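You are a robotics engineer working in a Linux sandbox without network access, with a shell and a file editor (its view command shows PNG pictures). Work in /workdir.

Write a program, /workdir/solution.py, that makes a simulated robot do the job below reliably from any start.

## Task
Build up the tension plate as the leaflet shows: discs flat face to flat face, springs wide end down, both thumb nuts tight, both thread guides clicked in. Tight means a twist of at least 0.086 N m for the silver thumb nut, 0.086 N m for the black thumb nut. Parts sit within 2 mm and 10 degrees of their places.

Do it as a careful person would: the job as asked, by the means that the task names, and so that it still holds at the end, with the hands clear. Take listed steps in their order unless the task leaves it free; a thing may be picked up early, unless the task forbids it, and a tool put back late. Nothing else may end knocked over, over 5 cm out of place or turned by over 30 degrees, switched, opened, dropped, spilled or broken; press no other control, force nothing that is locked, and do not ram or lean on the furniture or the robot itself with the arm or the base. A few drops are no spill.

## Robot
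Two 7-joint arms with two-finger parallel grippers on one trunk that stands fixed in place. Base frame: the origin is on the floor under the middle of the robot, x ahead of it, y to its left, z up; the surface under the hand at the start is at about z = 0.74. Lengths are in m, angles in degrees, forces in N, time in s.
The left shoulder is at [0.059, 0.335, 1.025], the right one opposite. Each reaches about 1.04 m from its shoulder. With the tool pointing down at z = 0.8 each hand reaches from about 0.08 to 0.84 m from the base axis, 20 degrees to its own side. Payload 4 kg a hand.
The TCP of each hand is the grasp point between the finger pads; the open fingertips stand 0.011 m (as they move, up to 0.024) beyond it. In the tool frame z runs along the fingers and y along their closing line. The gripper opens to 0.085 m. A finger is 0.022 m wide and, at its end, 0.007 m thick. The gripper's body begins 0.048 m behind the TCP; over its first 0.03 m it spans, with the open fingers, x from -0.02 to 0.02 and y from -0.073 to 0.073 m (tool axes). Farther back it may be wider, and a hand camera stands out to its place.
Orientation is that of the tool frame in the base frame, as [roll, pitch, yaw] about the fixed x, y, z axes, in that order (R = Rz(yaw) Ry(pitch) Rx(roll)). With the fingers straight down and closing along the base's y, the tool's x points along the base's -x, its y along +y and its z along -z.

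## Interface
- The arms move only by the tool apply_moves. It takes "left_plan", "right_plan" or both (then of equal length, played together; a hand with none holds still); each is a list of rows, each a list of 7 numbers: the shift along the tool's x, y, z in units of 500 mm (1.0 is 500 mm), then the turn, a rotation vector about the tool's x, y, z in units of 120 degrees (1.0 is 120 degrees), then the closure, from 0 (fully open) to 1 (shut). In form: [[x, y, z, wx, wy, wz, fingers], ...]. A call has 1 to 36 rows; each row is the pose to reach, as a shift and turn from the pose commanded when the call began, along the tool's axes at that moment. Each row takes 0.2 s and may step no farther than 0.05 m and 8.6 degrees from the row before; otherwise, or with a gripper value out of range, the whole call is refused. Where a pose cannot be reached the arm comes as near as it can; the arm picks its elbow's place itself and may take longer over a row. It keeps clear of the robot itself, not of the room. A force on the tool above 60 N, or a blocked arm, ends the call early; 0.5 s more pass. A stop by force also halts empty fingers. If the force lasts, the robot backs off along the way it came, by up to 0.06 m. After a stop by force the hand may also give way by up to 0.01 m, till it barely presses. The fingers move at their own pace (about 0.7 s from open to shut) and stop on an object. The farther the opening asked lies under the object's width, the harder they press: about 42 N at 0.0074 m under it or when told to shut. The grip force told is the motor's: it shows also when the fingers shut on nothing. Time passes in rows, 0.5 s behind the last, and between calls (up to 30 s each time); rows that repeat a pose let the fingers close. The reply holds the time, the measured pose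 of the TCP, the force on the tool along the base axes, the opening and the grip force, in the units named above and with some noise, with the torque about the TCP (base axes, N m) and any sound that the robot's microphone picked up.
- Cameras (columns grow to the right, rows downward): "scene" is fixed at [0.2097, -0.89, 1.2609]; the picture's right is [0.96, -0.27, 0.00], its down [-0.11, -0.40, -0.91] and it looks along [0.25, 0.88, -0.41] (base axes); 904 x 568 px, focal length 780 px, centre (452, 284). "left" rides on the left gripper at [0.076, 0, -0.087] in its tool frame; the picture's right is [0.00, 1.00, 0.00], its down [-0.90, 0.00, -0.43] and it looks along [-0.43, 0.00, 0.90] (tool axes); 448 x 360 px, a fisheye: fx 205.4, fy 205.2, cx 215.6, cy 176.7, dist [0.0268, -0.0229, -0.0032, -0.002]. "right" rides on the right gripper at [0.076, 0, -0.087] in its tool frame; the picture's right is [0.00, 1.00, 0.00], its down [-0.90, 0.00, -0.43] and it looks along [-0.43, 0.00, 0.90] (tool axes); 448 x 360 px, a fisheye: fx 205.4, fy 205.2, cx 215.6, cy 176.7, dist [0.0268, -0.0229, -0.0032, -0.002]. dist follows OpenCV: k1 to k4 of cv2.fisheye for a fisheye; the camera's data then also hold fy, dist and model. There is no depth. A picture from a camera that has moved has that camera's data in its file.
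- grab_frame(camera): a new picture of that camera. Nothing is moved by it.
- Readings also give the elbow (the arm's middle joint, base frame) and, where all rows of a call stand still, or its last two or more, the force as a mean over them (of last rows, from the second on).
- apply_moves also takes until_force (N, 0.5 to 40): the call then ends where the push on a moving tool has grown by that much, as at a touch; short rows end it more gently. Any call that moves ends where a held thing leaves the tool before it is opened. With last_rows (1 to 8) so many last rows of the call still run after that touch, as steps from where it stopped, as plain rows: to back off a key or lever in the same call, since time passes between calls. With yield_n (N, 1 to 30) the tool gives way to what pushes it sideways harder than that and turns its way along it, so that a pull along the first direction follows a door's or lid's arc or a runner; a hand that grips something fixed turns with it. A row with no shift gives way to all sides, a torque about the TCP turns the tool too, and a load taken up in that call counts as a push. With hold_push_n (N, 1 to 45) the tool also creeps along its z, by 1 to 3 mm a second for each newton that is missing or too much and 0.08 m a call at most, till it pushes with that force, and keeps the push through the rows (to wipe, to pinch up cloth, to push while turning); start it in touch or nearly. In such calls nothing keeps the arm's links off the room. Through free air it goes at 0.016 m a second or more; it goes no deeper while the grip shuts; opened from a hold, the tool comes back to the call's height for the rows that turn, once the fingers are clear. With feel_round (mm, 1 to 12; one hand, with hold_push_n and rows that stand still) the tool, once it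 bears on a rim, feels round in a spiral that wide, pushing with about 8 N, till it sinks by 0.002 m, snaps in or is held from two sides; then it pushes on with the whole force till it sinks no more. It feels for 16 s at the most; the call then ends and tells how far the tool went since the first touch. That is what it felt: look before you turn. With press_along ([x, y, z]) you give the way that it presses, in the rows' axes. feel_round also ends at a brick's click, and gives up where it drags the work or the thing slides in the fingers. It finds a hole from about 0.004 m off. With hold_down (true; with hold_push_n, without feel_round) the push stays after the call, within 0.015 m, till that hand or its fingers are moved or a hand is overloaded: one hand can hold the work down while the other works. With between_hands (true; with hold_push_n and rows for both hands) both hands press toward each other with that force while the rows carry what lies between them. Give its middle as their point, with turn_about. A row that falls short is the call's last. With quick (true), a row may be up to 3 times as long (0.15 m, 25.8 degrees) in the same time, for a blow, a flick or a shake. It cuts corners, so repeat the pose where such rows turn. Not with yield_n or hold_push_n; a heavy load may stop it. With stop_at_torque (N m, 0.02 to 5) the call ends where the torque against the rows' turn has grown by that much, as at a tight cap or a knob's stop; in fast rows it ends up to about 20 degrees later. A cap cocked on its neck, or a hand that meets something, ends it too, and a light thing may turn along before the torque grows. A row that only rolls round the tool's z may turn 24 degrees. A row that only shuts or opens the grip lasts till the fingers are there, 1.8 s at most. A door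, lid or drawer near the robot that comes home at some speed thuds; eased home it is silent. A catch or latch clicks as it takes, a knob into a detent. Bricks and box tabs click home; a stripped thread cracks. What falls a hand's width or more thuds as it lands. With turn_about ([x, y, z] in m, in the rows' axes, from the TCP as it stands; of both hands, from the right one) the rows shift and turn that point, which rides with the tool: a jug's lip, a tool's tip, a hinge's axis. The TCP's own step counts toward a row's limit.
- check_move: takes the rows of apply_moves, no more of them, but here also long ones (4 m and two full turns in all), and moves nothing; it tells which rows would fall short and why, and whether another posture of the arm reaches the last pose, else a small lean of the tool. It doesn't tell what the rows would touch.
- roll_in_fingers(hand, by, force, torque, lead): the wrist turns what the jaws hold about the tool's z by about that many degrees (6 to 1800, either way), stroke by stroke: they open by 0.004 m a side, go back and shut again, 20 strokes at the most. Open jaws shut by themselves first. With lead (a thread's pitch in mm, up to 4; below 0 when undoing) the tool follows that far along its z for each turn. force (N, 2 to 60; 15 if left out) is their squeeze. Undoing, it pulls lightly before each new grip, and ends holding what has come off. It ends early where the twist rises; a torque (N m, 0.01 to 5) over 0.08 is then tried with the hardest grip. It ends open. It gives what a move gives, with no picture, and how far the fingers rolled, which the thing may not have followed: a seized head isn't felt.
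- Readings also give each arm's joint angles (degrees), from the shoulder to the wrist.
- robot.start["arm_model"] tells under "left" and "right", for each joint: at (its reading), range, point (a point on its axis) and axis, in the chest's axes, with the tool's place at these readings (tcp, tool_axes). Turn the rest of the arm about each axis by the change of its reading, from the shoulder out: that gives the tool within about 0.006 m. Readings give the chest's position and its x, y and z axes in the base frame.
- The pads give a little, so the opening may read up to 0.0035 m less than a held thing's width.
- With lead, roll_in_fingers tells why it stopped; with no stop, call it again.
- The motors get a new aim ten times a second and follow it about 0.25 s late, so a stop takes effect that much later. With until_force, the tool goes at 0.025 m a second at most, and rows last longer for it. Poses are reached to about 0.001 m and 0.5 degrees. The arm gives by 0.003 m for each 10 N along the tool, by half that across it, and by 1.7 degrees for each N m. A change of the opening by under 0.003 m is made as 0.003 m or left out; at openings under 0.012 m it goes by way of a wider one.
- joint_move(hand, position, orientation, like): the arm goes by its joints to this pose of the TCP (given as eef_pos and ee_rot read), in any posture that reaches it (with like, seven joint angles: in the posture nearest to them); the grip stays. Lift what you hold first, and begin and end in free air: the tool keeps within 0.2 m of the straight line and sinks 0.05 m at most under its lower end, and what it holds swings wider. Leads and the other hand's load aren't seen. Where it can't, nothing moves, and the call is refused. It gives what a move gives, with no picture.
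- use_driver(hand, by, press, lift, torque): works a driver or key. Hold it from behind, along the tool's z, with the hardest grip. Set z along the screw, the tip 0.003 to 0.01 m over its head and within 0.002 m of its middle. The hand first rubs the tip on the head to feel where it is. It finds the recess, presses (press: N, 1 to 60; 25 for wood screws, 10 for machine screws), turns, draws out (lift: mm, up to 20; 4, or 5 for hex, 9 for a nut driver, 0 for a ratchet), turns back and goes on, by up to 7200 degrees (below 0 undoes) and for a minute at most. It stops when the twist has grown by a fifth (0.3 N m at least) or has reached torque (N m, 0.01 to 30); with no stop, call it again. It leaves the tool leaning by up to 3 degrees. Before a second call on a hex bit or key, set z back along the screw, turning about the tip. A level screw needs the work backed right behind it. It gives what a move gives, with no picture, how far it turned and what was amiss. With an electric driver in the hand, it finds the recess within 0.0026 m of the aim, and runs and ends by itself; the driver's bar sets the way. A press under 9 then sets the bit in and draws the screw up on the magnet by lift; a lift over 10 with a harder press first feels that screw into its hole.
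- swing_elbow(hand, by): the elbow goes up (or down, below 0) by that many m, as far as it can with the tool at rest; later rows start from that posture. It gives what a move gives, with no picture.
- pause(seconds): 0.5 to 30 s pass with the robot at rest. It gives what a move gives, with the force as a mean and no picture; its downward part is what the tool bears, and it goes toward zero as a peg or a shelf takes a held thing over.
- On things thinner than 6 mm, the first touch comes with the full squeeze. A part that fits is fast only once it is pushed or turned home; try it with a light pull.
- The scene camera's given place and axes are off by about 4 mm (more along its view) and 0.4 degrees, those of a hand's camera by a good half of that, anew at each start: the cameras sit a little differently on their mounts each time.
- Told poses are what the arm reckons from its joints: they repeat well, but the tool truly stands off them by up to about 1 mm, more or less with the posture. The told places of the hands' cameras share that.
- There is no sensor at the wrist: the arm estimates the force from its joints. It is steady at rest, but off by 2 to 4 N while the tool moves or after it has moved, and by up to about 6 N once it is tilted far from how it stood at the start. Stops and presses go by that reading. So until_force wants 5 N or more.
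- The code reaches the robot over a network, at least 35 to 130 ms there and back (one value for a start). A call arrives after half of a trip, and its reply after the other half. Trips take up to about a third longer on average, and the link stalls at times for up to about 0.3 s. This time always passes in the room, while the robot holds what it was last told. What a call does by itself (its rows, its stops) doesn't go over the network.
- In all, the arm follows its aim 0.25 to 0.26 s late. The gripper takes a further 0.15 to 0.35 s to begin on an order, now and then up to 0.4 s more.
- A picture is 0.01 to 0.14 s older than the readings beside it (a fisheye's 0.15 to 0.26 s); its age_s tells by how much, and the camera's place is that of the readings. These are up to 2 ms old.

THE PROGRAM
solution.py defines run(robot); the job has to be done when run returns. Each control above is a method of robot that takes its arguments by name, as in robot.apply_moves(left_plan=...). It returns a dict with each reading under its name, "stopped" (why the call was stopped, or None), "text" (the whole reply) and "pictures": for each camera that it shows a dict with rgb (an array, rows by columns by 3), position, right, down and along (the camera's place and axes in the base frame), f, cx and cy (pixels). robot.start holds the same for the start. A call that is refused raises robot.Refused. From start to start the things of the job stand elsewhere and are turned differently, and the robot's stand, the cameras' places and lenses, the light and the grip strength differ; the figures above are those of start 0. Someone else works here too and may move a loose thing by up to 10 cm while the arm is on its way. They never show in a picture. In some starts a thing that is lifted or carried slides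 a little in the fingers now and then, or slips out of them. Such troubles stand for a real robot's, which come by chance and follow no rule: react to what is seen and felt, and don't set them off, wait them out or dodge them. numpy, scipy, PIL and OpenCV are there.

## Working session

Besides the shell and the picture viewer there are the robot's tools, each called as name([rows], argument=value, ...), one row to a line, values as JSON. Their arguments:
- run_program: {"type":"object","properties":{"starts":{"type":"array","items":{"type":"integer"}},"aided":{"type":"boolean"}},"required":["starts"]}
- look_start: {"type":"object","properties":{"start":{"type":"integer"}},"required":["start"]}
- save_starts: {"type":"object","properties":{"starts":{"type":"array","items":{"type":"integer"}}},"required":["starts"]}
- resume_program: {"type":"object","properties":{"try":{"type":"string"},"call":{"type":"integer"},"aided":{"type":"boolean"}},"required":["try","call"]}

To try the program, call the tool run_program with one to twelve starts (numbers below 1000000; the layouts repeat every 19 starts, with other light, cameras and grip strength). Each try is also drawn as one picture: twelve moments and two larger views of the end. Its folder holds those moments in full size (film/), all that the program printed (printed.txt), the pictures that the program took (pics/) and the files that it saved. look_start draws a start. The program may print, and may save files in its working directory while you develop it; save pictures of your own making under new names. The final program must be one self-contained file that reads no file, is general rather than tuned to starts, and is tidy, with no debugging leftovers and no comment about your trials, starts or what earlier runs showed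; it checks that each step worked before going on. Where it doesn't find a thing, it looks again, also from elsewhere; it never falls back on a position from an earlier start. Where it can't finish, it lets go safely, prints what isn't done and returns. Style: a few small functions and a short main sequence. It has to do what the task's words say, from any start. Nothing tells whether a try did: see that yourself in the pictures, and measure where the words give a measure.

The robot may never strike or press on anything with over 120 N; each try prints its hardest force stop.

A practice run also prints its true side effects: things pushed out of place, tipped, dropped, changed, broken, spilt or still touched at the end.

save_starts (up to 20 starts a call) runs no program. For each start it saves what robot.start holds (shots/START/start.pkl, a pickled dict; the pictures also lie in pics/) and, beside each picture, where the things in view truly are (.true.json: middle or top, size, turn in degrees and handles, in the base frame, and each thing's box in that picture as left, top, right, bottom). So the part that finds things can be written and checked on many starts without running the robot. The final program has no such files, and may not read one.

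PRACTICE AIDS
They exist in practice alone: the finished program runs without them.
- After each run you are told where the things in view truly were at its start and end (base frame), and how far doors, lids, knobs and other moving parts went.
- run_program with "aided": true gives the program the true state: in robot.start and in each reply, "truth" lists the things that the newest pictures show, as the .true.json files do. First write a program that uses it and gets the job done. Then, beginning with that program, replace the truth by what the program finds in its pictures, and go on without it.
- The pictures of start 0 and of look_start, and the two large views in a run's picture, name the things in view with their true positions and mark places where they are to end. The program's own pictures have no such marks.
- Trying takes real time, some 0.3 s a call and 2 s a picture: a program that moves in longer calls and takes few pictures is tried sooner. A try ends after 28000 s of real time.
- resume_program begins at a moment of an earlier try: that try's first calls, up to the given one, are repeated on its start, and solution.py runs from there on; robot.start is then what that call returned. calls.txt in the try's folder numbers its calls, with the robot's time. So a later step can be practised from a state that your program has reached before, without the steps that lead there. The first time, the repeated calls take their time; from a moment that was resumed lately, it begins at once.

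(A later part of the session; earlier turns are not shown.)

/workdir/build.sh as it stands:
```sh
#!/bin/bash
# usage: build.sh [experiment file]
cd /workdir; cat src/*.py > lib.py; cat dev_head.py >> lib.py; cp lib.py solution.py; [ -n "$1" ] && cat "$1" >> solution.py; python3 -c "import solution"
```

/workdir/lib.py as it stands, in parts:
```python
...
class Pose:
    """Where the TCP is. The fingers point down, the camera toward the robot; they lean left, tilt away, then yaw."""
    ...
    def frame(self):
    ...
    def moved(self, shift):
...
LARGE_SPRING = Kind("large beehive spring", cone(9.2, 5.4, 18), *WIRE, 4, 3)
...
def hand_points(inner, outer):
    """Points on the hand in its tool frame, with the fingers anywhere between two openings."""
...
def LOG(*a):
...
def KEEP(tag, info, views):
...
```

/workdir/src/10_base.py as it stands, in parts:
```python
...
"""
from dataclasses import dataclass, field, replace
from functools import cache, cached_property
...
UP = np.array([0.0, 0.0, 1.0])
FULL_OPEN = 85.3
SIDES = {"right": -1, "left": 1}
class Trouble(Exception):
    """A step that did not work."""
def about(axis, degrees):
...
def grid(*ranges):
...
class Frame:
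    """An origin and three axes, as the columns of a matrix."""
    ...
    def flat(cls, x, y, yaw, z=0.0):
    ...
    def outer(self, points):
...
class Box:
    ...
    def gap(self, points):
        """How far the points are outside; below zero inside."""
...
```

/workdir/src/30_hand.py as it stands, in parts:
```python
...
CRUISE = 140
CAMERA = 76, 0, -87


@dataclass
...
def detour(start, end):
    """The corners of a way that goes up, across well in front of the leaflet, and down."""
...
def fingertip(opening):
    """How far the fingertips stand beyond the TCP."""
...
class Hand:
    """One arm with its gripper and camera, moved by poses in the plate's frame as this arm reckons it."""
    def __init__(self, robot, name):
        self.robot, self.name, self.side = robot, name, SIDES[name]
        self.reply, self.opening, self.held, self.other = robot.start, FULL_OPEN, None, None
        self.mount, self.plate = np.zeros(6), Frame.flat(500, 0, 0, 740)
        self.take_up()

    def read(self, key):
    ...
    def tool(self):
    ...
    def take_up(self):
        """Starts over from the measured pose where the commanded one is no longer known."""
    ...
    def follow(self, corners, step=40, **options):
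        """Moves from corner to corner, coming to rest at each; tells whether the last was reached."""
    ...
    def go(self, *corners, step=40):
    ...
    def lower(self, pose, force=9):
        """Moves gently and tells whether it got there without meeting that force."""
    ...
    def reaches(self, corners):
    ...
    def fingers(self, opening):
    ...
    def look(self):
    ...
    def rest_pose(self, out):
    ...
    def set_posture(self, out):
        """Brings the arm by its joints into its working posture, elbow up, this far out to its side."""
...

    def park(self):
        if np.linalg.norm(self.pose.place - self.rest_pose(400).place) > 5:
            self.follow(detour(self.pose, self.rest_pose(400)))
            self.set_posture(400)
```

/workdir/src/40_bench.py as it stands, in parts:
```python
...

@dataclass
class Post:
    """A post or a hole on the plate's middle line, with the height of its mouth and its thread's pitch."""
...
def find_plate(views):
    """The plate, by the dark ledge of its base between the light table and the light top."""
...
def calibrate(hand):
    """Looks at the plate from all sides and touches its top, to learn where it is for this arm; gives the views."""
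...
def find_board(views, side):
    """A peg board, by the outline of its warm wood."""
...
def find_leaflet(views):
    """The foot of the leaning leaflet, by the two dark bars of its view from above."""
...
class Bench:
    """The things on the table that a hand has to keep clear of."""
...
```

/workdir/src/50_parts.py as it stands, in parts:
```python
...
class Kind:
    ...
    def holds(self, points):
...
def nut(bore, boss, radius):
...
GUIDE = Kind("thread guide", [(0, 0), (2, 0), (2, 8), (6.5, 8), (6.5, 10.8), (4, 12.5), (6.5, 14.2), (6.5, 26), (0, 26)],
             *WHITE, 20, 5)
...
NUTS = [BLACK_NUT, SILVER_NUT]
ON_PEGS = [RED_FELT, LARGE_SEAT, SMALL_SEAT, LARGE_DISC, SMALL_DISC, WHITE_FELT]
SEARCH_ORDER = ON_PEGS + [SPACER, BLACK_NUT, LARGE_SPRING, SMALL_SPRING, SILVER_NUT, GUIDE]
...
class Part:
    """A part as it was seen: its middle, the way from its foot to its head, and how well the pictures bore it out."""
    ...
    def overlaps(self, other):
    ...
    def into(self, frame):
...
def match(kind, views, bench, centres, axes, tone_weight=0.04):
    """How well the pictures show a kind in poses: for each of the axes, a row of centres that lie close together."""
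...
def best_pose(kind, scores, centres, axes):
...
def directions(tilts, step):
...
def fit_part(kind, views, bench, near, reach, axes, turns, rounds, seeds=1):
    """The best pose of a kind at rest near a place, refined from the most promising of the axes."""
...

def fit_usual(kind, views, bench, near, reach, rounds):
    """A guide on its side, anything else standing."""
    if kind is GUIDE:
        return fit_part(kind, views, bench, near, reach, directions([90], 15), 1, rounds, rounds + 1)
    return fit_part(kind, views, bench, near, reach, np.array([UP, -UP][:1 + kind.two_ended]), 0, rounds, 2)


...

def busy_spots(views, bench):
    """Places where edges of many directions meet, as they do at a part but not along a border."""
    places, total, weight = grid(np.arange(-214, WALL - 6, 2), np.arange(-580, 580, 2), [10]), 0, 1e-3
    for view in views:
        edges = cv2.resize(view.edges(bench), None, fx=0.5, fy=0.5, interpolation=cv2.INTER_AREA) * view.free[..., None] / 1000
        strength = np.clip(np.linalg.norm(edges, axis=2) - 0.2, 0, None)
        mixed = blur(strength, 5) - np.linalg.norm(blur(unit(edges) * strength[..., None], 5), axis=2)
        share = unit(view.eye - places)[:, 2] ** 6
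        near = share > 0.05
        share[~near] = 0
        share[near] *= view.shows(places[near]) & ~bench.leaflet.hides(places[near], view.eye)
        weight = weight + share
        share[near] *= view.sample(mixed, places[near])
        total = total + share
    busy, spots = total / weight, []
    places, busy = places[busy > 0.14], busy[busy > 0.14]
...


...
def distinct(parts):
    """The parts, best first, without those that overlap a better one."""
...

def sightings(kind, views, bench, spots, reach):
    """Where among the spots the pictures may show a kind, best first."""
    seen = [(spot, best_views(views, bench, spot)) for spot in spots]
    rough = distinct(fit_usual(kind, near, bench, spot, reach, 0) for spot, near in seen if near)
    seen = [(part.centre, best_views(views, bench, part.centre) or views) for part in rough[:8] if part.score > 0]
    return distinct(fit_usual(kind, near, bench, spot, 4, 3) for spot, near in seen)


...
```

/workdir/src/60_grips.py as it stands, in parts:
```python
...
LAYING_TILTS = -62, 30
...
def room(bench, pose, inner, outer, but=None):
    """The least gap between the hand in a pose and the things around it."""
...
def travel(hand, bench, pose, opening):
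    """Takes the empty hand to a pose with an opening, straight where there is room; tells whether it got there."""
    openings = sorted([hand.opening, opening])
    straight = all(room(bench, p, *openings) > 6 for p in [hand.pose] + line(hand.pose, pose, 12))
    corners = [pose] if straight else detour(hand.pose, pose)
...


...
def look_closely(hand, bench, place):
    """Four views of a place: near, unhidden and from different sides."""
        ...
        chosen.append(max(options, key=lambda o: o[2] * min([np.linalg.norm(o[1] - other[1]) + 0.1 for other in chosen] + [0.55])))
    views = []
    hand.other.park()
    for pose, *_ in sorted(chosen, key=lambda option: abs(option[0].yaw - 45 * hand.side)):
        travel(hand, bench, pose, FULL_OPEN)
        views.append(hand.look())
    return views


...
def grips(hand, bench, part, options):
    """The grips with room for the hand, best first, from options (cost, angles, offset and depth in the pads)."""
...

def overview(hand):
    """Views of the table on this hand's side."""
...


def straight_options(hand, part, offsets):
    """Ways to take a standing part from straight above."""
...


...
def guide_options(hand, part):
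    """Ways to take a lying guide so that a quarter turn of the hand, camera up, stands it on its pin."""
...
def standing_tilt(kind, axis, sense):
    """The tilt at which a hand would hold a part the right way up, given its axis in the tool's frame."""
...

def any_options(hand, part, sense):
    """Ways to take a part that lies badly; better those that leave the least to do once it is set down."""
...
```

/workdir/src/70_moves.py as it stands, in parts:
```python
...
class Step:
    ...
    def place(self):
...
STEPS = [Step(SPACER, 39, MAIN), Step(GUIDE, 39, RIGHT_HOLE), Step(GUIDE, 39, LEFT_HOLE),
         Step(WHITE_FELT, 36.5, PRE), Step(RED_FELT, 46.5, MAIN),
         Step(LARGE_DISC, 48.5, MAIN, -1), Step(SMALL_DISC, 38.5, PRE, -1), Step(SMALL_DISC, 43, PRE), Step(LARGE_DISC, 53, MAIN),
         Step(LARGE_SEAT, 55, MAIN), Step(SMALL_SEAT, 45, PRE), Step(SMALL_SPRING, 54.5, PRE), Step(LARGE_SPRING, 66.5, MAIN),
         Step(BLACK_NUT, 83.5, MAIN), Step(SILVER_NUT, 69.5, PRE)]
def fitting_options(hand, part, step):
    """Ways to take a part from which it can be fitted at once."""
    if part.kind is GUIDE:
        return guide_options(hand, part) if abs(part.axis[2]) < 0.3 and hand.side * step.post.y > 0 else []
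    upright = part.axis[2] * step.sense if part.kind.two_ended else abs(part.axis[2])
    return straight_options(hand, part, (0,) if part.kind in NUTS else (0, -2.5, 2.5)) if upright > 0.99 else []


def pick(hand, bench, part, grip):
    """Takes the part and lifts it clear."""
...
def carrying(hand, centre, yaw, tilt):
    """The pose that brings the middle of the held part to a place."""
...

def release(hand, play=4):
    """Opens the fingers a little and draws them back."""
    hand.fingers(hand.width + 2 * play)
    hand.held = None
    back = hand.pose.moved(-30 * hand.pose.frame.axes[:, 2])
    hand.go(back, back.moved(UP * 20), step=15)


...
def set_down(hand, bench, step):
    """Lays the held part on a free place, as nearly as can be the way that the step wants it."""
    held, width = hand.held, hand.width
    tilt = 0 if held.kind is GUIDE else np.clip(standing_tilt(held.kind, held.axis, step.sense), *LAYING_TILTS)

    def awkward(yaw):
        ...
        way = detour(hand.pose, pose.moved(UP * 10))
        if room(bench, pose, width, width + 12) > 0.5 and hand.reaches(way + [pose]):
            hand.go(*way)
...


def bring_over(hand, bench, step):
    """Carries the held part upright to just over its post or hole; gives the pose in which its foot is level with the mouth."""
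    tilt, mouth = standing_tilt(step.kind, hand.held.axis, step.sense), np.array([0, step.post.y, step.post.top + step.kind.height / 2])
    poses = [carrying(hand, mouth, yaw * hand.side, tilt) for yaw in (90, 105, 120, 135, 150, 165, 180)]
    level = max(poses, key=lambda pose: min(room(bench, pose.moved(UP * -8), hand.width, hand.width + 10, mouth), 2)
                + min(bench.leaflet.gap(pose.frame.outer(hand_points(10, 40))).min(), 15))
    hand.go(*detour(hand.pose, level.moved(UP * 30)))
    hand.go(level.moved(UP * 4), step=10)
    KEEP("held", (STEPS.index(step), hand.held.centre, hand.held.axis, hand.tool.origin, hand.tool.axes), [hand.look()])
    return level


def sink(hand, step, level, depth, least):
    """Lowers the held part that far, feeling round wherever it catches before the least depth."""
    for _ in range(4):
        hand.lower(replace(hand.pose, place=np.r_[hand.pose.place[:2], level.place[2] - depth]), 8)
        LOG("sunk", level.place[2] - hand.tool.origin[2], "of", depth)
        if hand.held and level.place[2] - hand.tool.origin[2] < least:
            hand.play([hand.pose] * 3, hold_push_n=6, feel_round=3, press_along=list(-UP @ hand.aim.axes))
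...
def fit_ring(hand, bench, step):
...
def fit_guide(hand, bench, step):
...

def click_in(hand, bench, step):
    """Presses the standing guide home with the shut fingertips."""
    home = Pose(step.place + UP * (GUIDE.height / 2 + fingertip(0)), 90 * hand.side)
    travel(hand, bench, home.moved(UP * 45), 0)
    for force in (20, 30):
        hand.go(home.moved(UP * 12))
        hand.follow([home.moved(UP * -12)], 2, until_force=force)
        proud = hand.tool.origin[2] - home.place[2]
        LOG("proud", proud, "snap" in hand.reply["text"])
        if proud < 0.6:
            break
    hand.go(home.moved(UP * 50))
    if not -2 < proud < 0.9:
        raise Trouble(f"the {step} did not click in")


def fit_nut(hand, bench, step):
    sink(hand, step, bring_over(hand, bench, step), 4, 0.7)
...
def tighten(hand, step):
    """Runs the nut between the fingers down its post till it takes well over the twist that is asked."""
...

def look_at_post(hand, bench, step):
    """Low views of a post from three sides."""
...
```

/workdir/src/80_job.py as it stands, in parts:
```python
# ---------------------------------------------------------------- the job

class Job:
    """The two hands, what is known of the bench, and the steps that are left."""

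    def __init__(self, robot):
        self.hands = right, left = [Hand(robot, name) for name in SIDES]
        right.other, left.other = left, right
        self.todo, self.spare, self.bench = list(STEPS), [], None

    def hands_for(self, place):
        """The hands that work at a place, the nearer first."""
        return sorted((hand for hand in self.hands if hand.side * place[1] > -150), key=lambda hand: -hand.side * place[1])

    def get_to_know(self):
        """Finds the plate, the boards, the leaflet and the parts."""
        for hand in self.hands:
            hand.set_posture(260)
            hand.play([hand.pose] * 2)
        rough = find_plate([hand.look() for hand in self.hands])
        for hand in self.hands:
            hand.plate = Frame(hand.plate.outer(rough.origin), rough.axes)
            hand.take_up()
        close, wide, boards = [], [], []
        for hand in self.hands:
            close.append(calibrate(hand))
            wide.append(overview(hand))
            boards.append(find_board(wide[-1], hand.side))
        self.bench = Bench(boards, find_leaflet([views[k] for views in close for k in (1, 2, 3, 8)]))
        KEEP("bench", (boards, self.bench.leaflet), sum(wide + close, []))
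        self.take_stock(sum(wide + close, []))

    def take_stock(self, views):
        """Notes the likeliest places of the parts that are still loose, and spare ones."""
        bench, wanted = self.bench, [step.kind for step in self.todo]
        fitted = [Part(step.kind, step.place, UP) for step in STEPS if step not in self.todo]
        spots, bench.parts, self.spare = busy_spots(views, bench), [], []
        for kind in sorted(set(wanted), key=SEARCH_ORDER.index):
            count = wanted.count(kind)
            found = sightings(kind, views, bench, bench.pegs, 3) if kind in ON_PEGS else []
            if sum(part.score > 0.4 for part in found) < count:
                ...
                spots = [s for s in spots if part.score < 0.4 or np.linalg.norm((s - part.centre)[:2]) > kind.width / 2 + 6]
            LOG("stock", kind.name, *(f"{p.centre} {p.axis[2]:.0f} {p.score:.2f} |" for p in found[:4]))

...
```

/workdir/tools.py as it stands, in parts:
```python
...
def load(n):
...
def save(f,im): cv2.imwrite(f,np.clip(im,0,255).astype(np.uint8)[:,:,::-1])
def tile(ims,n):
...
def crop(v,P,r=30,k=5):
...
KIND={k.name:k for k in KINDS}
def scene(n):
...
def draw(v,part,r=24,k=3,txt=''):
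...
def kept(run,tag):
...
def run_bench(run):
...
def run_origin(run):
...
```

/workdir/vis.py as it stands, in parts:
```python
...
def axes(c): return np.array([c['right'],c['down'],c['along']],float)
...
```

```bash
cd /workdir; for r in runs/01[236]_*; do grep -B1 -E '^sunk .* of 7' $r/log.txt | grep '^#' | sed -E "s/.*apply (.) n=[0-9]+ \{[^}]*\} (\[[^]]*\]) (\[[^]]*\]).* j (\[[^]]*\]).*/${r#runs/} \1 \2 \3 \4/"; done; python3 - <<'E'
import pickle,glob
f=sorted(glob.glob('/workdir/shots/*/start.pkl'))[0]; d=pickle.load(open(f,'rb')); print(f); 
import json; print(json.dumps(d['arm_model']['right'])[:1500])
E
```

```text
016_start10 r [0.475, -0.1022, 0.7954] [179.6, -65.1, 75.4] [-49, 88, -63, 122, -54, -2, 157]
016_start10 l [0.4804, 0.1029, 0.7952] [-179.7, -65.1, -90.4] [-37, 73, -45, 108, -40, 32, 142]
016_start11 r [0.481, -0.154, 0.7957] [179.9, -65.1, 89.9] [-21, 61, -10, 107, -66, 61, 164]
016_start11 l [0.4801, 0.0531, 0.7951] [-179.7, -65.3, -90.2] [-31, 74, -46, 109, -51, 27, 149]
016_start15 r [0.5246, -0.2013, 0.7953] [179.5, -65.3, 75.3] [-47, 70, -40, 110, -53, 33, 152]
016_start15 l [0.5151, -0.0026, 0.7971] [-179.6, -65.2, -45.4] [1, 69, -34, 133, 10, -71, 38]
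016_start17 r [0.5098, -0.0878, 0.7954] [-179.4, -65.1, 14.4] [51, 64, 10, 141, -24, -83, -20]
016_start18 r [0.4303, -0.1526, 0.7954] [179.9, -65.4, 90.3] [-37, 66, -30, 116, -55, 43, 162]
016_start18 l [0.4091, 0.0379, 0.7943] [179.6, -65.2, -14.6] [39, 78, -40, 142, 133, 116, -174]
016_start3 r [0.5303, -0.1536, 0.7986] [179.2, -70.3, 90.9] [-48, 87, -61, 94, -4, 41, 112]
016_start3 l [0.5254, 0.0529, 0.7938] [179.7, -68.2, -75.1] [-41, 91, -65, 113, -42, 1, 144]
016_start5 r [0.4247, -0.0027, 0.7949] [-179.7, -65.0, 75.1] [-34, 94, -66, 130, -8, -25, 109]
016_start5 l [0.4244, 0.2018, 0.7947] [179.9, -65.1, -74.9] [-74, 110, -82, 126, 74, 38, 40]
016_start9 r [0.5591, -0.1316, 0.7953] [-179.8, -65.2, -0.1] [60, 63, 24, 133, -34, -62, -28]
016_start9 l [0.5616, 0.0388, 0.8034] [179.8, -65.3, -15.0] [64, 62, 27, 130, -20, -62, -28]
/workdir/shots/0/start.pkl
{"at": [5.33, 18.16, -31.68, 74.55, 9.42, 89.84, 144.27], "range": [[-175.0, 175.0], [-126.0, 126.0], [-175.0, 175.0], [2.0, 145.0], [-175.0, 175.0], [-117.0, 117.0], [-175.0, 175.0]], "point": [[0.06, -0.33, -0.1284], [0.0605, -0.3354, 0.0], [0.1264, -0.3356, 0.1999], [0.188, -0.3244, 0.4009], [0.3535, -0.1976, 0.4014], [0.4394, -0.1356, 0.4011], [0.4393, -0.1354, 0.2336]], "axis": [[0.0, 0.0, 1.0], [-0.0928, 0.9957, 0.0], [-0.3103, -0.0289, -0.9502], [-0.5758, 0.801, 0.1637], [-0.8117, -0.584, 0.0025], [-0.584, 0.8117, -0.0001], [-0.0003, -0.0001, 1.0]], "slides": [false, false, false, false, false, false, false], "tcp": [0.4394, -0.1354, 0.0916], "tool_axes": [[-1.0, 0.0, -0.0003], [0.0, 1.0, 0.0001], [0.0003, 0.0001, -1.0]]}
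```

```bash
cd /workdir; cat > t21.py <<'E'
from tools import *
for n in range(19):
    d=scene(n); B=d['bench']; T=d['T']; out=[]
    for side in (-1,1):
        row=[]
        for yaw in (75,90,105,120,135,150,180):
            pose=Pose(np.array([0,side*82,51.+8]),yaw*side,-65); pose=pose.moved(-pose.frame.axes[:,2]*21)
            g=B.leaflet.gap(pose.frame.outer(hand_points(12,24))).min()
            w=T.outer(pose.frame.outer([0,0,-340])); dist=np.linalg.norm(w-[60,335*side,1025])
            row.append(f'{g:3.0f}/{dist:3.0f}')
        out.append(' '.join(row))
    print(f'{n:2d}',T.origin[:2],' | '.join(out))
E
python3 t21.py; ls cache
```

```text
 0 [530. -50.]  18/571  38/492  56/408  78/325  86/251  89/204  97/259 |  21/560  40/476  59/392  81/316  88/260  90/244  98/343
 1 [480.  50.]  18/510  36/427  56/344  77/267  80/215  83/209  89/325 |  -6/522  14/444  32/361  52/279  66/204  69/160  76/235
 2 [480.   0.]   8/514  28/433  46/349  68/268  75/204  78/179  86/279 |   9/514  27/433  45/349  67/268  75/204  77/179  86/279
 3 [530. -50.]  20/571  39/492  57/408  79/325  88/251  91/204  99/259 |  24/560  43/476  62/392  84/316  90/260  93/244 101/343
 4 [480.  50.]  11/510  29/427  49/344  70/267  73/215  76/209  83/325 |  -2/522  17/444  37/361  55/279  62/204  64/160  72/235
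 5 [430. 100.]  -8/462  11/378  29/297  51/230  60/199  62/221  70/363 |  -5/489  14/415  33/337  54/255  61/175  64/114  72/175
 6 [580.   0.]  -9/612  11/530  29/446  50/365  60/299  63/263  71/326 |   2/612  21/530  39/446  61/365  67/299  69/263  77/326
 7 [530. -50.]  20/571  39/492  58/408  79/325  87/251  90/204  98/259 |  21/560  40/476  59/392  80/316  88/260  90/244  99/343
 8 [530. 100.]  18/561  38/476  56/394  78/323  86/278  89/276  97/388 |  21/583  41/507  59/425  81/341  88/262  91/201  99/222
 9 [580. -50.]  19/620  39/540  57/456  79/373  88/299  91/251  99/289 |  25/609  44/526  63/442  85/364  91/306  94/284 102/367
10 [480.   0.]  -6/514  14/433  32/349  54/268  64/204  66/179  74/279 |   3/514  22/433  41/349  63/268  69/204  71/179  79/279
11 [480. -50.]  19/522  39/444  57/361  78/279  87/204  90/160  98/235 |  24/510  43/427  62/344  83/267  90/215  93/209 101/325
12 [530. -50.]  14/571  32/492  52/408  73/325  75/251  78/204  84/259 | -13/560   8/476  25/392  45/316  60/260  62/244  70/343
13 [530. -50.] -14/571   7/492  24/408  45/325  59/251  61/204  69/259 |  11/560  29/476  49/392  71/316  73/260  76/244  82/343
14 [430.  50.]  -8/461  11/378  30/295  51/220  60/172  63/180  71/315 |  -5/474  15/397  33/316  55/233  62/159  65/120  73/220
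15 [ 530. -100.]  -0/583  17/507  36/425  58/341  68/262  70/201  78/222 |  11/561  30/476  49/394  71/323  75/278  78/276  85/388
16 [480. -50.]  20/522  40/444  58/361  79/279  88/204  91/160  99/235 |  26/510  45/427  63/344  85/267  91/215  94/209 102/325
17 [530.   0.]  19/563  39/481  57/397  78/317  88/251  91/220  99/300 |  27/563  46/481  65/397  86/317  92/251  95/220 103/300
18 [430. -50.]  19/474  39/397  57/316  79/233  87/159  90/120  98/220 |  21/461  40/378  58/295  80/220  88/172  90/180  98/315
bench0.pkl
bench1.pkl
bench10.pkl
bench11.pkl
bench12.pkl
bench13.pkl
bench14.pkl
bench15.pkl
bench16.pkl
bench17.pkl
bench18.pkl
bench2.pkl
bench3.pkl
bench4.pkl
bench5.pkl
bench6.pkl
bench7.pkl
bench8.pkl
bench9.pkl
parts0.pkl
parts1.pkl
parts10.pkl
parts11.pkl
parts12.pkl
parts13.pkl
parts14.pkl
parts15.pkl
parts16.pkl
parts17.pkl
parts18.pkl
parts2.pkl
parts3.pkl
parts4.pkl
parts5.pkl
parts6.pkl
parts7.pkl
parts8.pkl
parts9.pkl
res0.pkl
res10.pkl
```

```bash
cd /workdir; grep -h '^proud' runs/01[236]_*/log.txt | cut -c1-40 | sed -E 's/([0-9]\.[0-9]{2})[0-9]+/\1/' | tr '\n' ';'; echo; python3 - <<'E'
p='src/30_hand.py'; s=open(p).read()
a=s.index('    def park(self):')
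s=s[:a]+'''    def park(self):
        """Takes the hand up and out of the way, and undoes whatever posture the arm has drifted into."""
        rest = self.rest_pose(400)
        if np.linalg.norm(self.pose.place - rest.place) > 5:
            any(self.follow(detour(self.pose, rest)) for _ in range(3))
            self.set_posture(400)


'''
open(p,'w').write(s)

p='src/50_parts.py'; s=open(p).read()
a=s.index('def fit_usual'); b=s.index('def busy_spots')
s=s[:a]+'''def fit_level(kind, views, bench, near, reach, rounds, lying):
    """The best pose on its side or on an end."""
    if lying:
        return fit_part(kind, views, bench, near, reach, directions([90], 15), 1, rounds, rounds + 1)
    return fit_part(kind, views, bench, near, reach, np.array([UP, -UP][:1 + kind.two_ended]), 0, rounds, 2)


def fit_any(kind, views, bench, near, reach):
    """A guide on its side and anything else standing, unless the pictures clearly show it otherwise."""
    usual = fit_level(kind, views, bench, near, reach, 5, kind is GUIDE)
    other = fit_part(kind, views, bench, near, reach, directions(range(0, 181 if kind.two_ended else 91, 18), 20), 2, 4, 6)
    return other if other.score > usual.score + 0.04 and abs(other.axis[2] - usual.axis[2]) > 0.015 else usual


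def fit_on_post(step, views, bench):
    """The part of a step where it shows best on its post: at its place, unless it is clearly higher up."""
    def best(heights):
        centres = np.array([grid([-0.6, 0, 0.6], step.post.y + np.array([-0.6, 0, 0.6]), [z]) for z in heights])
        axes = np.tile(UP * step.sense, (len(heights), 1))
        return best_pose(step.kind, match(step.kind, views, bench, centres, axes), centres, axes)
    seated = best(step.height + np.arange(-1, 1.1, 0.5))
    higher = best(np.arange(step.height + 2.5, step.post.top + step.kind.height / 2 + 1, 0.7))
    return higher if higher.score > max(seated.score + 0.05, 0.2) else seated


'''+s[b:]
s=s.replace('''def sightings(kind, views, bench, spots, reach):''','''def sightings(kind, views, bench, spots, reach, lying):''')
s=s.replace('fit_usual(kind, near, bench, spot, reach, 0)','fit_level(kind, near, bench, spot, reach, 0, lying)').replace('fit_usual(kind, near, bench, spot, 4, 3)','fit_level(kind, near, bench, spot, 4, 3, lying)')
open(p,'w').write(s)

p='src/60_grips.py'; s=open(p).read()
s=s.replace('''    openings = sorted([hand.opening, opening])
''','''    hand.other.park()
    if hand.read("joint angles")[5] < 0:
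        hand.park()
    openings = sorted([hand.opening, opening])
''')
s=s.replace('''    views = []
    hand.other.park()
    for pose, *_ in sorted(chosen''','''    views = []
    hand.park()
    for pose, *_ in sorted(chosen''')
a=s.index('def overview'); b=s.index('def straight_options')
s=s[:a]+'''def overview(hand, turn):
    """Views of the table on this hand's side; each turn has its own stations."""
    yaw, ahead, aside = ((90, 0, 0), (120, -25, 45), (65, 10, -45))[turn % 3]
    views, stations = [], [Pose(np.array([x + ahead, (y + aside) * hand.side, 150.0]), yaw * hand.side)
                           for x, row in ((10, 1), (-130, -1)) for y in (-40, 100, 240, 380, 500)[::row]]
    hand.other.park()
    hand.park()
    hand.follow(detour(hand.pose, stations[0]))
    hand.opening = FULL_OPEN
    for pose in stations:
        hand.follow([pose])
        views.append(hand.look())
    return views


'''+s[b:]
a=s.index('def any_options')
s=s[:a]+'''def laying_tilt(kind, axis, sense):
    """The tilt at which a hand would hold a part as it is best taken from the table."""
    if abs(axis[1]) > 0.7:
        return 0
    tilt = standing_tilt(kind, axis, sense)
    return tilt % 180 - 90 if kind is GUIDE else tilt


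def any_options(hand, part, sense):
    """Ways to take a part that lies badly; better those that leave the least to do once it is set down."""
    options = []
    for angles in product(hand.side * np.arange(0, 281, 10), range(-50, 41, 10), (0, -12, 12, -24, 24)):
        (yaw, tilt, lean), axis = angles, part.axis @ Pose(None, *angles).frame.axes
        askew = np.degrees(np.arcsin(min(abs(axis[1]), 1)))
        if 22 < askew < 72:
            continue
        wanted = laying_tilt(part.kind, axis, sense)
        cost = min(askew, 90 - askew) + 0.25 * abs(tilt) + 0.6 * abs(lean) + abs(yaw - 110 * hand.side) / 30
        cost += 0.8 * abs(wanted - np.clip(wanted, *LAYING_TILTS)) + 0.1 * abs(wanted)
        cost += (askew > 45) * (12 if part.kind is GUIDE else 80)
        options += [(cost + 1.5 * abs(offset) + 12 * (1 - share), angles, offset, share * part.kind.depth)
                    for offset, share in product((0, -4, 4, -7, 7), (1, 0.7, 0.35))]
    return options


'''
open(p,'w').write(s)

p='src/70_moves.py'; s=open(p).read()
s=s.replace('''    if part.kind is GUIDE:
        return guide_options(hand, part) if abs(part.axis[2]) < 0.3 and hand.side * step.post.y > 0 else []
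''','''    if part.kind is GUIDE and abs(part.axis[2]) < 0.3:
        return guide_options(hand, part) if hand.side * step.post.y > 0 else []
''')
s=s.replace('''(0,) if part.kind in NUTS else''','''(0,) if part.kind in NUTS + [GUIDE] else''')
s=s.replace('''    tilt = 0 if held.kind is GUIDE else np.clip(standing_tilt(held.kind, held.axis, step.sense), *LAYING_TILTS)
''','''    tilt = np.clip(laying_tilt(held.kind, held.axis, step.sense), *LAYING_TILTS)
''')
s=s.replace('''def release(hand, play=4):
    """Opens the fingers a little and draws them back."""
    hand.fingers(hand.width + 2 * play)
    hand.held = None
    back = hand.pose.moved(-30 * hand.pose.frame.axes[:, 2])
    hand.go(back, back.moved(UP * 20), step=15)
''','''def retreat(pose):
    back = pose.moved(-30 * pose.frame.axes[:, 2])
    return [back, back.moved(UP * 20)]


def release(hand, play=4):
    """Opens the fingers a little and draws them back."""
    hand.fingers(hand.width + 2 * play)
    hand.held = None
    hand.follow(retreat(hand.pose), 15)
''')
s=s.replace('hand.reaches(way + [pose]):','hand.reaches(way + [pose] + retreat(pose)):')
a=s.index('def bring_over'); b=s.index('def sink')
s=s[:a]+'''def bring_over(hand, bench, step):
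    """Carries the held part upright to just over its post or hole; gives the pose in which its foot is level with the mouth."""
    mouth = np.array([0, step.post.y, step.post.top + step.kind.height / 2])
    tilt = standing_tilt(step.kind, hand.held.axis, step.sense)
    for _ in range(2):
        for level in (carrying(hand, mouth, yaw * hand.side, tilt) for yaw in (90, 105, 120, 75, 135, 180)):
            way, low = detour(hand.pose, level.moved(UP * 30)), level.moved(UP * -8)
            if room(bench, level, hand.width, hand.width + 10, mouth) > 4 and hand.reaches(way + [low] + retreat(low)):
                LOG("over", level.yaw, tilt)
                hand.go(*way)
                hand.go(level.moved(UP * 4), step=10)
                KEEP("held", (STEPS.index(step), hand.held.centre, hand.held.axis, hand.tool.origin, hand.tool.axes), [hand.look()])
                return level
        hand.park()
    raise Trouble(f"the {step.post.name} is out of the {hand.name} hand's reach")


'''+s[b:]
a=s.index('def click_in'); b=s.index('def fit_nut')
s=s[:a]+'''def click_in(hand, bench, step):
    """Presses the standing guide with the shut fingertips till it is heard to snap or is felt to be home."""
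    home = Pose(step.place + UP * (GUIDE.height / 2 + fingertip(0)), 90 * hand.side)
    travel(hand, bench, home.moved(UP * 45), 0)
    for force in (20, 30):
        hand.go(home.moved(UP * 12))
        hand.follow([home.moved(UP * -12)], 2, until_force=force)
        snapped, proud = "snap" in hand.reply["text"], hand.tool.origin[2] - home.place[2]
        LOG("proud", proud, snapped)
        if snapped:
            break
    hand.go(home.moved(UP * 50))
    if not snapped and not -2 < proud < 0.6:
        raise Trouble(f"the {step} did not click in")


'''+s[b:]
a=s.index('def look_at_post')
s=s[:a]+'''def tighten_again(hand, bench, step, nut):
    """Takes hold of a nut that is on its post already, and tightens it."""
    pose = Pose(nut.centre + UP * (nut.kind.waist + fingertip(nut.kind.width) - nut.kind.depth + 2), 90 * hand.side)
    if not (travel(hand, bench, pose.moved(UP * 35), nut.kind.width + 14) and hand.lower(pose)):
        raise Trouble(f"the {step} was not reached")
    tighten(hand, step)


def look_at_post(hand, bench, step):
    """The step's part as it shows on its post, in low views from three sides."""
    views = []
    for yaw in (10, 35, 60):
        poses = (Pose(np.array([0, step.post.y, height]) - about("z", yaw * hand.side) @ [back, 0, 0], yaw * hand.side, 30)
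                 for height, back in ((85, 25), (100, 25), (120, 20)))
        pose = next((pose for pose in poses if room(bench, pose, FULL_OPEN, FULL_OPEN) > 8), None)
        if pose:
            travel(hand, bench, pose, FULL_OPEN)
            views.append(hand.look())
    KEEP("post", STEPS.index(step), views)
    return fit_on_post(step, views or [hand.look()], bench)


'''
open(p,'w').write(s)

open('src/80_job.py','w').write('''# ---------------------------------------------------------------- the job

class Job:
    """The two hands, what is known of the bench, and the steps that are left."""

    def __init__(self, robot):
        self.hands = right, left = [Hand(robot, name) for name in SIDES]
        right.other, left.other = left, right
        self.todo, self.spare, self.bench, self.turn = list(STEPS), [], None, 0
        self.mishaps = Trouble, robot.Refused

    def hands_for(self, place):
        """The hands that work at a place, the nearer first."""
        return sorted((hand for hand in self.hands if hand.side * place[1] > -150), key=lambda hand: -hand.side * place[1])

    def get_to_know(self):
        """Finds the plate, the boards, the leaflet and the parts."""
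        for hand in self.hands:
            hand.plate = Frame.flat(*ROUGH_PLATE)
            hand.set_posture((260, 200, 320)[self.turn])
            hand.fingers(FULL_OPEN)
        rough = find_plate([hand.look() for hand in self.hands])
        for hand in self.hands:
            hand.plate = Frame(hand.plate.outer(rough.origin), rough.axes)
            hand.take_up()
        close, wide, boards = [], [], []
        for hand in self.hands:
            close.append(calibrate(hand))
            wide.append(overview(hand, self.turn))
            boards.append(find_board(wide[-1], hand.side))
        self.bench = Bench(boards, find_leaflet([views[k] for views in close for k in (1, 2, 3, 8)]))
        KEEP("bench", (boards, self.bench.leaflet), sum(wide + close, []))
        self.take_stock(sum(wide + close, []))

    def take_stock(self, views):
        """Notes the likeliest places of the parts that are still loose, and spare ones."""
        bench, wanted = self.bench, [step.kind for step in self.todo]
        fitted = [Part(step.kind, step.place, UP) for step in STEPS if step not in self.todo]
        spots, found = busy_spots(views, bench), []
        for kind in sorted(set(wanted), key=SEARCH_ORDER.index):
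            searches, seen = [(spots, 8, kind is GUIDE), (spots, 8, kind is not GUIDE)], []
            for search in [(bench.pegs, 3, False)] * (kind in ON_PEGS) + searches:
                if sum(part.score > 0.5 for part in seen) < wanted.count(kind):
                    seen = distinct(seen + [part for part in sightings(kind, views, bench, *search) if not any(map(part.overlaps, fitted))])
            for part in seen[:wanted.count(kind)]:
                spots = [s for s in spots if part.score < 0.55 or np.linalg.norm((s - part.centre)[:2]) > kind.width / 2 + 6]
            found += seen
            LOG("stock", kind.name, *(f"{p.centre} {p.axis[2]:.0f} {p.score:.2f} |" for p in seen[:4]))
        bench.parts, self.spare = [], []
        for part in sorted(found, key=lambda part: -part.score):
            if part.score > 0.2 and part.kind in wanted and not any(map(part.overlaps, bench.parts)):
                wanted.remove(part.kind)
                bench.parts.append(part)
            elif part.score > 0.1 and not any(other.score > 0.55 and part.overlaps(other) for other in bench.parts):
                self.spare.append(part)

    def look_again(self):
        self.turn += 1
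        views = [view for hand in self.hands for view in overview(hand, self.turn)]
        KEEP("again", None, views)
        self.take_stock(views)

    def inspect(self, guess):
        """What lies at a guessed place, from a close look: a part of the guessed kind, unless another kind fits better."""
        views = look_closely(self.hands_for(guess.centre)[0], self.bench, guess.centre)
        if not views:
            return guess
        fits = [fit_any(guess.kind, views, self.bench, guess.centre, 9)]
        if np.linalg.norm((fits[0].centre - guess.centre)[:2]) > 5:
            fits.append(fit_any(guess.kind, views, self.bench, fits[0].centre, 9))
        if fits[-1].score < 0.55:
            fits += [fit_level(kind, views, self.bench, fits[-1].centre, 4, 2, kind is GUIDE)
                     for kind in {step.kind for step in self.todo} - {guess.kind}]
        part = max(fits, key=lambda part: part.score)
        LOG("inspect", guess.kind.name, guess.centre, f"{guess.score:.2f} ->", part.kind.name * (part.kind is not guess.kind), part.centre, part.axis, f"{part.score:.2f}")
        KEEP("close", (guess.kind.name, guess.centre, part.centre, part.axis, part.score), views)
        return part

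    def locate(self, step):
        """The part for a step, as it lies now."""
        def rank(part):
            handy = part.centre[1] * step.post.y > 0 if step.kind is GUIDE else part.axis[2] * step.sense > 0.9
            return not handy, part.centre[2] > 19, -part.score
        for least in (0.33, 0.29, 0.25):
            likely = sorted((part for part in self.bench.parts if part.kind is step.kind), key=rank)
            for guess in likely + [part for part in self.spare if part.kind is step.kind][:3]:
                part = self.inspect(guess)
                if part.score > least:
                    self.bench.parts = [other for other in self.bench.parts if other is not guess and not other.overlaps(part)] + [part]
                    if part.kind is step.kind:
                        return part
            self.look_again()
        raise Trouble(f"the {step.kind.name} was not found")

    def take(self, part, options):
        """Picks the part up in the best of the ways that options gives for a hand; gives that hand, or None."""
        for hand in self.hands_for(part.centre):
            for grip in grips(hand, self.bench, part, options(hand)):
                LOG("grip", hand.name, grip)
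                pick(hand, self.bench, part, grip)
                return hand

    def fetch(self, step, part=None):
        """Takes the part for a step in the grip that it is fitted with, first laying it down anew where it lies badly."""
        for _ in range(5):
            part = part or self.locate(step)
            if hand := self.take(part, lambda hand: fitting_options(hand, part, step)):
                return hand
            LOG("restage")
            if not (hand := self.take(part, lambda hand: any_options(hand, part, step.sense))):
                raise Trouble(f"there is no room to take the {step.kind.name}")
            set_down(hand, self.bench, step)
            part = None
        raise Trouble(f"the {step.kind.name} could not be stood up")

    def fit(self, step, begun):
        """Fetches and fits the step's part, or goes on with one that is on its post but not yet home."""
        hand = self.hands_for(step.place)[0]
        if step.kind is GUIDE:
            click_in(hand, self.bench, step) if begun else fit_guide(self.fetch(step), self.bench, step)
        elif step.kind in NUTS:
            tighten_again(hand, self.bench, step, begun) if begun else fit_nut(self.fetch(step), self.bench, step)
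        else:
            fit_ring(self.fetch(step, begun), self.bench, step)

    def do(self, step):
        """Works at a step till its part has been felt to go home and is seen in its place."""
        begun = None
        for _ in range(5):
            trouble = None
            try:
                self.fit(step, begun)
            except self.mishaps as mishap:
                trouble = mishap
                LOG("TROUBLE", trouble)
                self.let_go()
            seen = look_at_post(self.hands_for(step.place)[0], self.bench, step)
            LOG("post", f"{seen.score:.2f} {seen.centre[2] - step.height:+.1f}")
            begun = seen if seen.score > (0.2 if trouble else 0.1) else None
            if begun and begun.centre[2] < step.height + 2 and not (trouble and step.kind in NUTS + [GUIDE]):
                self.bench.pillars.append(begun.pillar)
                return
            if not begun:
                self.look_again()
        raise trouble or Trouble(f"the {step} is not seen in its place")

    def work(self):
        while not self.bench:
            try:
                self.get_to_know()
            except self.mishaps as mishap:
                LOG("TROUBLE", mishap)
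                self.turn += 1
                if self.turn == 3:
                    raise
                self.clear_away()
        while self.todo:
            LOG("=====", self.todo[0])
            self.do(self.todo[0])
            self.todo.pop(0)

    def let_go(self):
        """Lays down what a hand still holds."""
        for hand in self.hands:
            if hand.held:
                set_down(hand, self.bench, self.todo[0])

    def clear_away(self):
        for action in (self.let_go, *(hand.park for hand in self.hands)):
            with suppress(*self.mishaps):
                action()


def run(robot):
    job = Job(robot)
    try:
        job.work()
    except job.mishaps as mishap:
        print(f"Stopped, because {mishap}. Not done:", "; ".join(map(str, job.todo[:2])))
    job.clear_away()
''')
p='src/10_base.py'; s=open(p).read()
s=s.replace('from dataclasses','from contextlib import suppress\nfrom dataclasses'); open(p,'w').write(s)
p='src/30_hand.py'; s=open(p).read()
s=s.replace('CAMERA = 76, 0, -87\n','CAMERA = 76, 0, -87\nROUGH_PLATE = 500, 0, 0, 740\n').replace('Frame.flat(500, 0, 0, 740)','Frame.flat(*ROUGH_PLATE)'); open(p,'w').write(s)
E
./build.sh; cat > t22.py <<'E'
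from tools import *
import collections
R=collections.defaultdict(list)
for run in sorted(glob.glob(f'runs/{sys.argv[1]}_*')):
    run=run[5:]; B=run_bench(run)
    for d in kept(run,'post'):
        s=STEPS[d['info']]; V=d['views']; p=fit_on_post(s,V,B)
        R[d['info'],'there'].append(f'{p.score:.2f}'+'^'*bool(p.centre[2]>s.height+2))
        nxt=[t for t in STEPS[d['info']+1:] if t.post is s.post]
        if nxt: t=nxt[0]; p=fit_on_post(t,V,B); R[STEPS.index(t),'absent'].append(f'{p.score:.2f}'+'^'*bool(p.centre[2]>t.height+2))
        if d['info']==0:
            p=fit_on_post(STEPS[1],V,B); R[1,'absent'].append(f'{p.score:.2f}');p=fit_on_post(STEPS[3],V,B); R[3,'absent'].append(f'{p.score:.2f}')
for k in sorted(R): print(k,STEPS[k[0]].kind.name,' '.join(R[k]))
E
python3 t22.py 016
```

```text
proud -0.12 True;proud 0.33 True;proud 0.23 True;proud 0.13 True;proud 0.02 True;proud -0.12 True;proud 0.22 True;proud 0.00 True;proud -0.05 True;proud 0.11 True;proud -0.13 True;proud 0.34 True;proud -0.01 True;proud 0.06 True;proud 0.02 True;proud 0.33 True;proud -0.18 True;proud -0.30 True;proud 0.55 True;proud -0.26 True;proud 0.24 True;proud -0.08 True;proud 0.27 True;
(0, 'there') blue spacer barrel 0.63 0.66 0.75 0.62 0.72 0.56 0.63 0.72
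(1, 'absent') thread guide 0.09 0.06 0.06 0.05 0.04 0.10 0.07 0.09
(1, 'there') thread guide 0.34 0.37 0.40 0.41 0.30 0.33 0.47
(2, 'there') thread guide 0.40 0.33 0.35 0.30 0.23 0.37
(3, 'absent') white felt washer -0.04 -0.05 -0.05 -0.02 0.04 -0.11 -0.06 0.09
(3, 'there') white felt washer 0.35 0.34 0.28 0.31 0.27 0.21
(4, 'absent') red felt washer -1.89 -2.06 -2.05 -1.97 -2.15 -1.96 -1.85 -2.06
(4, 'there') red felt washer 0.39 0.50 0.55 0.40 0.43 0.50
(5, 'absent') large tension disc -7.15 -6.82 -7.44 -7.09 -6.82 -7.34
(5, 'there') large tension disc 0.38 0.38 0.40 0.33 0.33 0.45
(6, 'absent') small tension disc 0.09 0.11 0.10 0.11 0.12 0.07
(6, 'there') small tension disc 0.28 0.30 0.30 0.37 0.23 0.34
(7, 'absent') small tension disc 0.04 0.03 0.08 0.07 0.01 0.05
(7, 'there') small tension disc 0.18 0.16 0.14 0.17 0.17 0.20
(8, 'absent') large tension disc 0.16 0.13 0.13 0.07 0.11 0.12
(8, 'there') large tension disc 0.42 0.34 0.42 0.28 0.37 0.31
(9, 'absent') large spring seat -0.74 -0.82 -0.72 -0.77 -0.81 -0.78
(9, 'there') large spring seat 0.33 0.35 0.40 0.33 0.32 0.51
(10, 'absent') small spring seat -0.67 -0.78 -0.71 -0.77 -0.74 -0.74
(10, 'there') small spring seat 0.38 0.41 0.38 0.42 0.42 0.38
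(11, 'absent') small beehive spring -0.31 -0.26 -0.46 -0.30 -0.28 -0.40
(11, 'there') small beehive spring 0.37 0.36 0.41 0.35 0.39
(12, 'absent') large beehive spring -0.30 -0.35 -0.33 -0.28 -0.35 -0.35
(12, 'there') large beehive spring 0.29 0.30 0.29 0.23 0.43
(13, 'absent') black thumb nut -0.43 -0.63 -0.56 -0.53 -0.81
(13, 'there') black thumb nut 0.61 0.62 0.50 0.52 0.71
(14, 'absent') silver thumb nut -0.10 0.03 -0.02 -0.05 -0.02
(14, 'there') silver thumb nut 0.42 0.41 0.42 0.40 0.51
```

```bash
cd /workdir; python3 - <<'E'
p='src/70_moves.py'; s=open(p).read()
s=s.replace('''def look_at_post(hand, bench, step):
    """The step's part as it shows on its post, in low views from three sides."""''','''def look_at_post(hand, bench, post):
    """Low views of a post from three sides."""''')
s=s.replace("np.array([0, step.post.y, height]) - about","np.array([0, post.y, height]) - about")
s=s.replace('''    KEEP("post", STEPS.index(step), views)
    return fit_on_post(step, views or [hand.look()], bench)''','''    return views or [hand.look()]''')
open(p,'w').write(s)
p='src/80_job.py'; s=open(p).read()
s=s.replace('''        self.todo, self.spare, self.bench, self.turn = list(STEPS), [], None, 0
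''','''        self.todo, self.spare, self.post_views, self.bench, self.turn = list(STEPS), [], {}, None, 0
''')
a=s.index('        begun = None\n'); b=s.index('            if not begun:\n')
s=s[:a]+'''        hand, begun = self.hands_for(step.place)[0], None
        before = fit_on_post(step, self.post_views.get(step.post) or look_at_post(hand, self.bench, step.post), self.bench)
        for _ in range(5):
            trouble = None
            try:
                self.fit(step, begun)
            except self.mishaps as mishap:
                trouble = mishap
                LOG("TROUBLE", trouble)
                self.let_go()
            self.post_views[step.post] = look_at_post(hand, self.bench, step.post)
            seen = fit_on_post(step, self.post_views[step.post], self.bench)
            KEEP("post", STEPS.index(step), self.post_views[step.post])
            LOG("post", f"{before.score:.2f} {seen.score:.2f} {seen.centre[2] - step.height:+.1f}")
            begun = seen if seen.score > max(before.score + 0.04, 0.17 if trouble else 0.08) else None
            if begun and begun.centre[2] < step.height + 2 and not (trouble and step.kind in NUTS + [GUIDE]):
                self.bench.pillars.append(begun.pillar)
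                return
'''+s[b:]
open(p,'w').write(s)
p='src/40_bench.py'; s=open(p).read()
s=s.replace('@dataclass\nclass Post','@dataclass(frozen=True)\nclass Post'); open(p,'w').write(s)
E
./build.sh; cat > t23.py <<'E'
from tools import *
class R: 
    Refused=Exception
for n in map(int,sys.argv[1:]):
    d=scene(n); J=Job.__new__(Job); J.bench=d['bench']; J.todo=list(STEPS); t0=time.time()
    J.take_stock(d['views']+d['cal']); out=[]
    for t in d['parts']:
        k=KIND[t['name']]; near=lambda p:p.kind is k and np.linalg.norm(p.centre[:2]-t['c'][:2])<9
        c=[p for p in J.bench.parts if near(p)]; sp=[p for p in J.spare if p.kind is k]
        if c:
            if c[0].score<.4: out.append(f'{k.name} {c[0].score:.2f}')
        else: out.append(f'!!{k.name} spare '+' '.join('*'*near(p)+f'{p.score:.2f}' for p in sp[:6]))
    F=[f'{p.kind.name}{p.centre.round()}{p.score:.2f}' for p in J.bench.parts if not any(t['name']==p.kind.name and np.linalg.norm(p.centre[:2]-t['c'][:2])<9 for t in d['parts'])]
    print(n,f'{time.time()-t0:.0f}s',' | '.join(out),'FALSE' if F else '',*F,'sparemax',f'{max([p.score for p in J.spare],default=0):.2f}',flush=True)
E
(python3 t23.py 0 1 2 3 4 5 6 7 8 9 > o1 &  python3 t23.py 10 11 12 13 14 15 16 17 18 > o2; wait); cat o1 o2
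```

```text
0 14s thread guide 0.31 | thread guide 0.32  sparemax 0.19
1 12s   sparemax 0.35
2 16s thread guide 0.38 | thread guide 0.40  sparemax 0.34
3 19s thread guide 0.31  sparemax 0.29
4 24s   sparemax 0.35
5 21s thread guide 0.35 | black thumb nut 0.31 | thread guide 0.32  sparemax 0.40
6 16s   sparemax 0.39
7 14s   sparemax 0.34
8 12s thread guide 0.34  sparemax 0.21
9 13s   sparemax 0.39
10 18s thread guide 0.31  sparemax 0.36
11 11s thread guide 0.38  sparemax 0.23
12 13s thread guide 0.40  sparemax 0.40
13 21s thread guide 0.32 | thread guide 0.29  sparemax 0.40
14 16s   sparemax 0.41Traceback (most recent call last):
  File "/workdir/t23.py", line 12, in <module>
    else: out.append(f'!!{k.name} spare '+' '.join('*'*near(p)+f'{p.score:.2f}' for p in sp[:6]))
                                          ~~~~~~~~^^^^^^^^^^^^^^^^^^^^^^^^^^^^^^^^^^^^^^^^^^^^^^
  File "/workdir/t23.py", line 12, in <genexpr>
    else: out.append(f'!!{k.name} spare '+' '.join('*'*near(p)+f'{p.score:.2f}' for p in sp[:6]))
                                                   ~~~^~~~~~~~
TypeError: can't multiply sequence by non-int of type 'numpy.bool'
```

```bash
cd /workdir; sed -i "s/'\*'\*near(p)/'*'*int(near(p))/" t23.py; (python3 t23.py 15 16 > o1 &  python3 t23.py 17 18 > o2; wait); cat o1 o2; cat > t24.py <<'E'
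from tools import *
run='016_start15'; B=run_bench(run); o=run_origin(run)
for d in kept(run,'close'):
    g=d['info'][1]
    if abs(g[0]-35)<9 and abs(g[1]+66)<12:
        T=[np.array(t['centre'])*1000-o for t in d['truth'] if t['name']==LARGE_SPRING.name]
        p=fit_any(LARGE_SPRING,d['views'],B,np.array([37,-64,17.]),9); print(T,p.centre,p.axis,p.score,p.edge,p.tone)
E
python3 t24.py
```

```text
15 20s !!large beehive spring spare *0.20 0.19 0.11 FALSE large beehive spring[44. 79. 16.]0.25 sparemax 0.29
16 18s   sparemax 0.33
17 23s silver thumb nut 0.33 | thread guide 0.39  sparemax 0.33
18 26s !!black thumb nut spare *0.20  sparemax 0.34
[array([ 36., -62.,  17.])] [ 41.5  -61.17  20.62] [-0.58 -0.1   0.81] 0.19109383681174963 0.27091688 [-1.22 -0.08  0.07]
[array([ 36., -62.,  17.])] [ 40.99 -60.16  20.75] [-0.58 -0.22  0.78] 0.21966366066559884 0.2896864 [-1.2  -0.08  0.07]
[array([ 36., -62.,  17.])] [ 39.71 -62.75  19.69] [-0.36  0.05  0.93] 0.16566244617506015 0.30243784 [-1.29 -0.1   0.09]
```

```bash
cd /workdir; cat > t24.py <<'E'
from tools import *
run='016_start15'; B=run_bench(run); o=run_origin(run); ims=[]
for d in kept(run,'close'):
    g=d['info'][1]
    if abs(g[0]-35)<9 and abs(g[1]+66)<12 and not ims:
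        p=Part(LARGE_SPRING,np.array([36.5,-62,17.]),UP); ims+=[np.clip(crop(v,p.centre,24,5)[0]*1.6,0,255) for v in d['views']]+[draw(d['views'][0],p,24,5),draw(d['views'][3],p,24,5)]
for run in ('016_start11','016_start9'):
  for d in kept(run,'close'):
    if 'beehive' in d['info'][0] and len(ims)<18:
        p=Part(KIND[d['info'][0]],*d['info'][2:4]); ims+=[crop(v,p.centre,24,5)[0]*1.3 for v in d['views'][:3]]+[draw(d['views'][2],p,24,5)]
for d in kept('016_start9','post'):
    if d['info'] in (11,12): s=STEPS[d['info']]; p=Part(s.kind,s.place,UP); ims+=[crop(v,p.centre,20,6)[0]*1.3 for v in d['views'][:2]]+[draw(d['views'][1],p,20,6)]
save('v/a.png',tile(ims,6))
E
python3 t24.py
```

```text
(no output)
```

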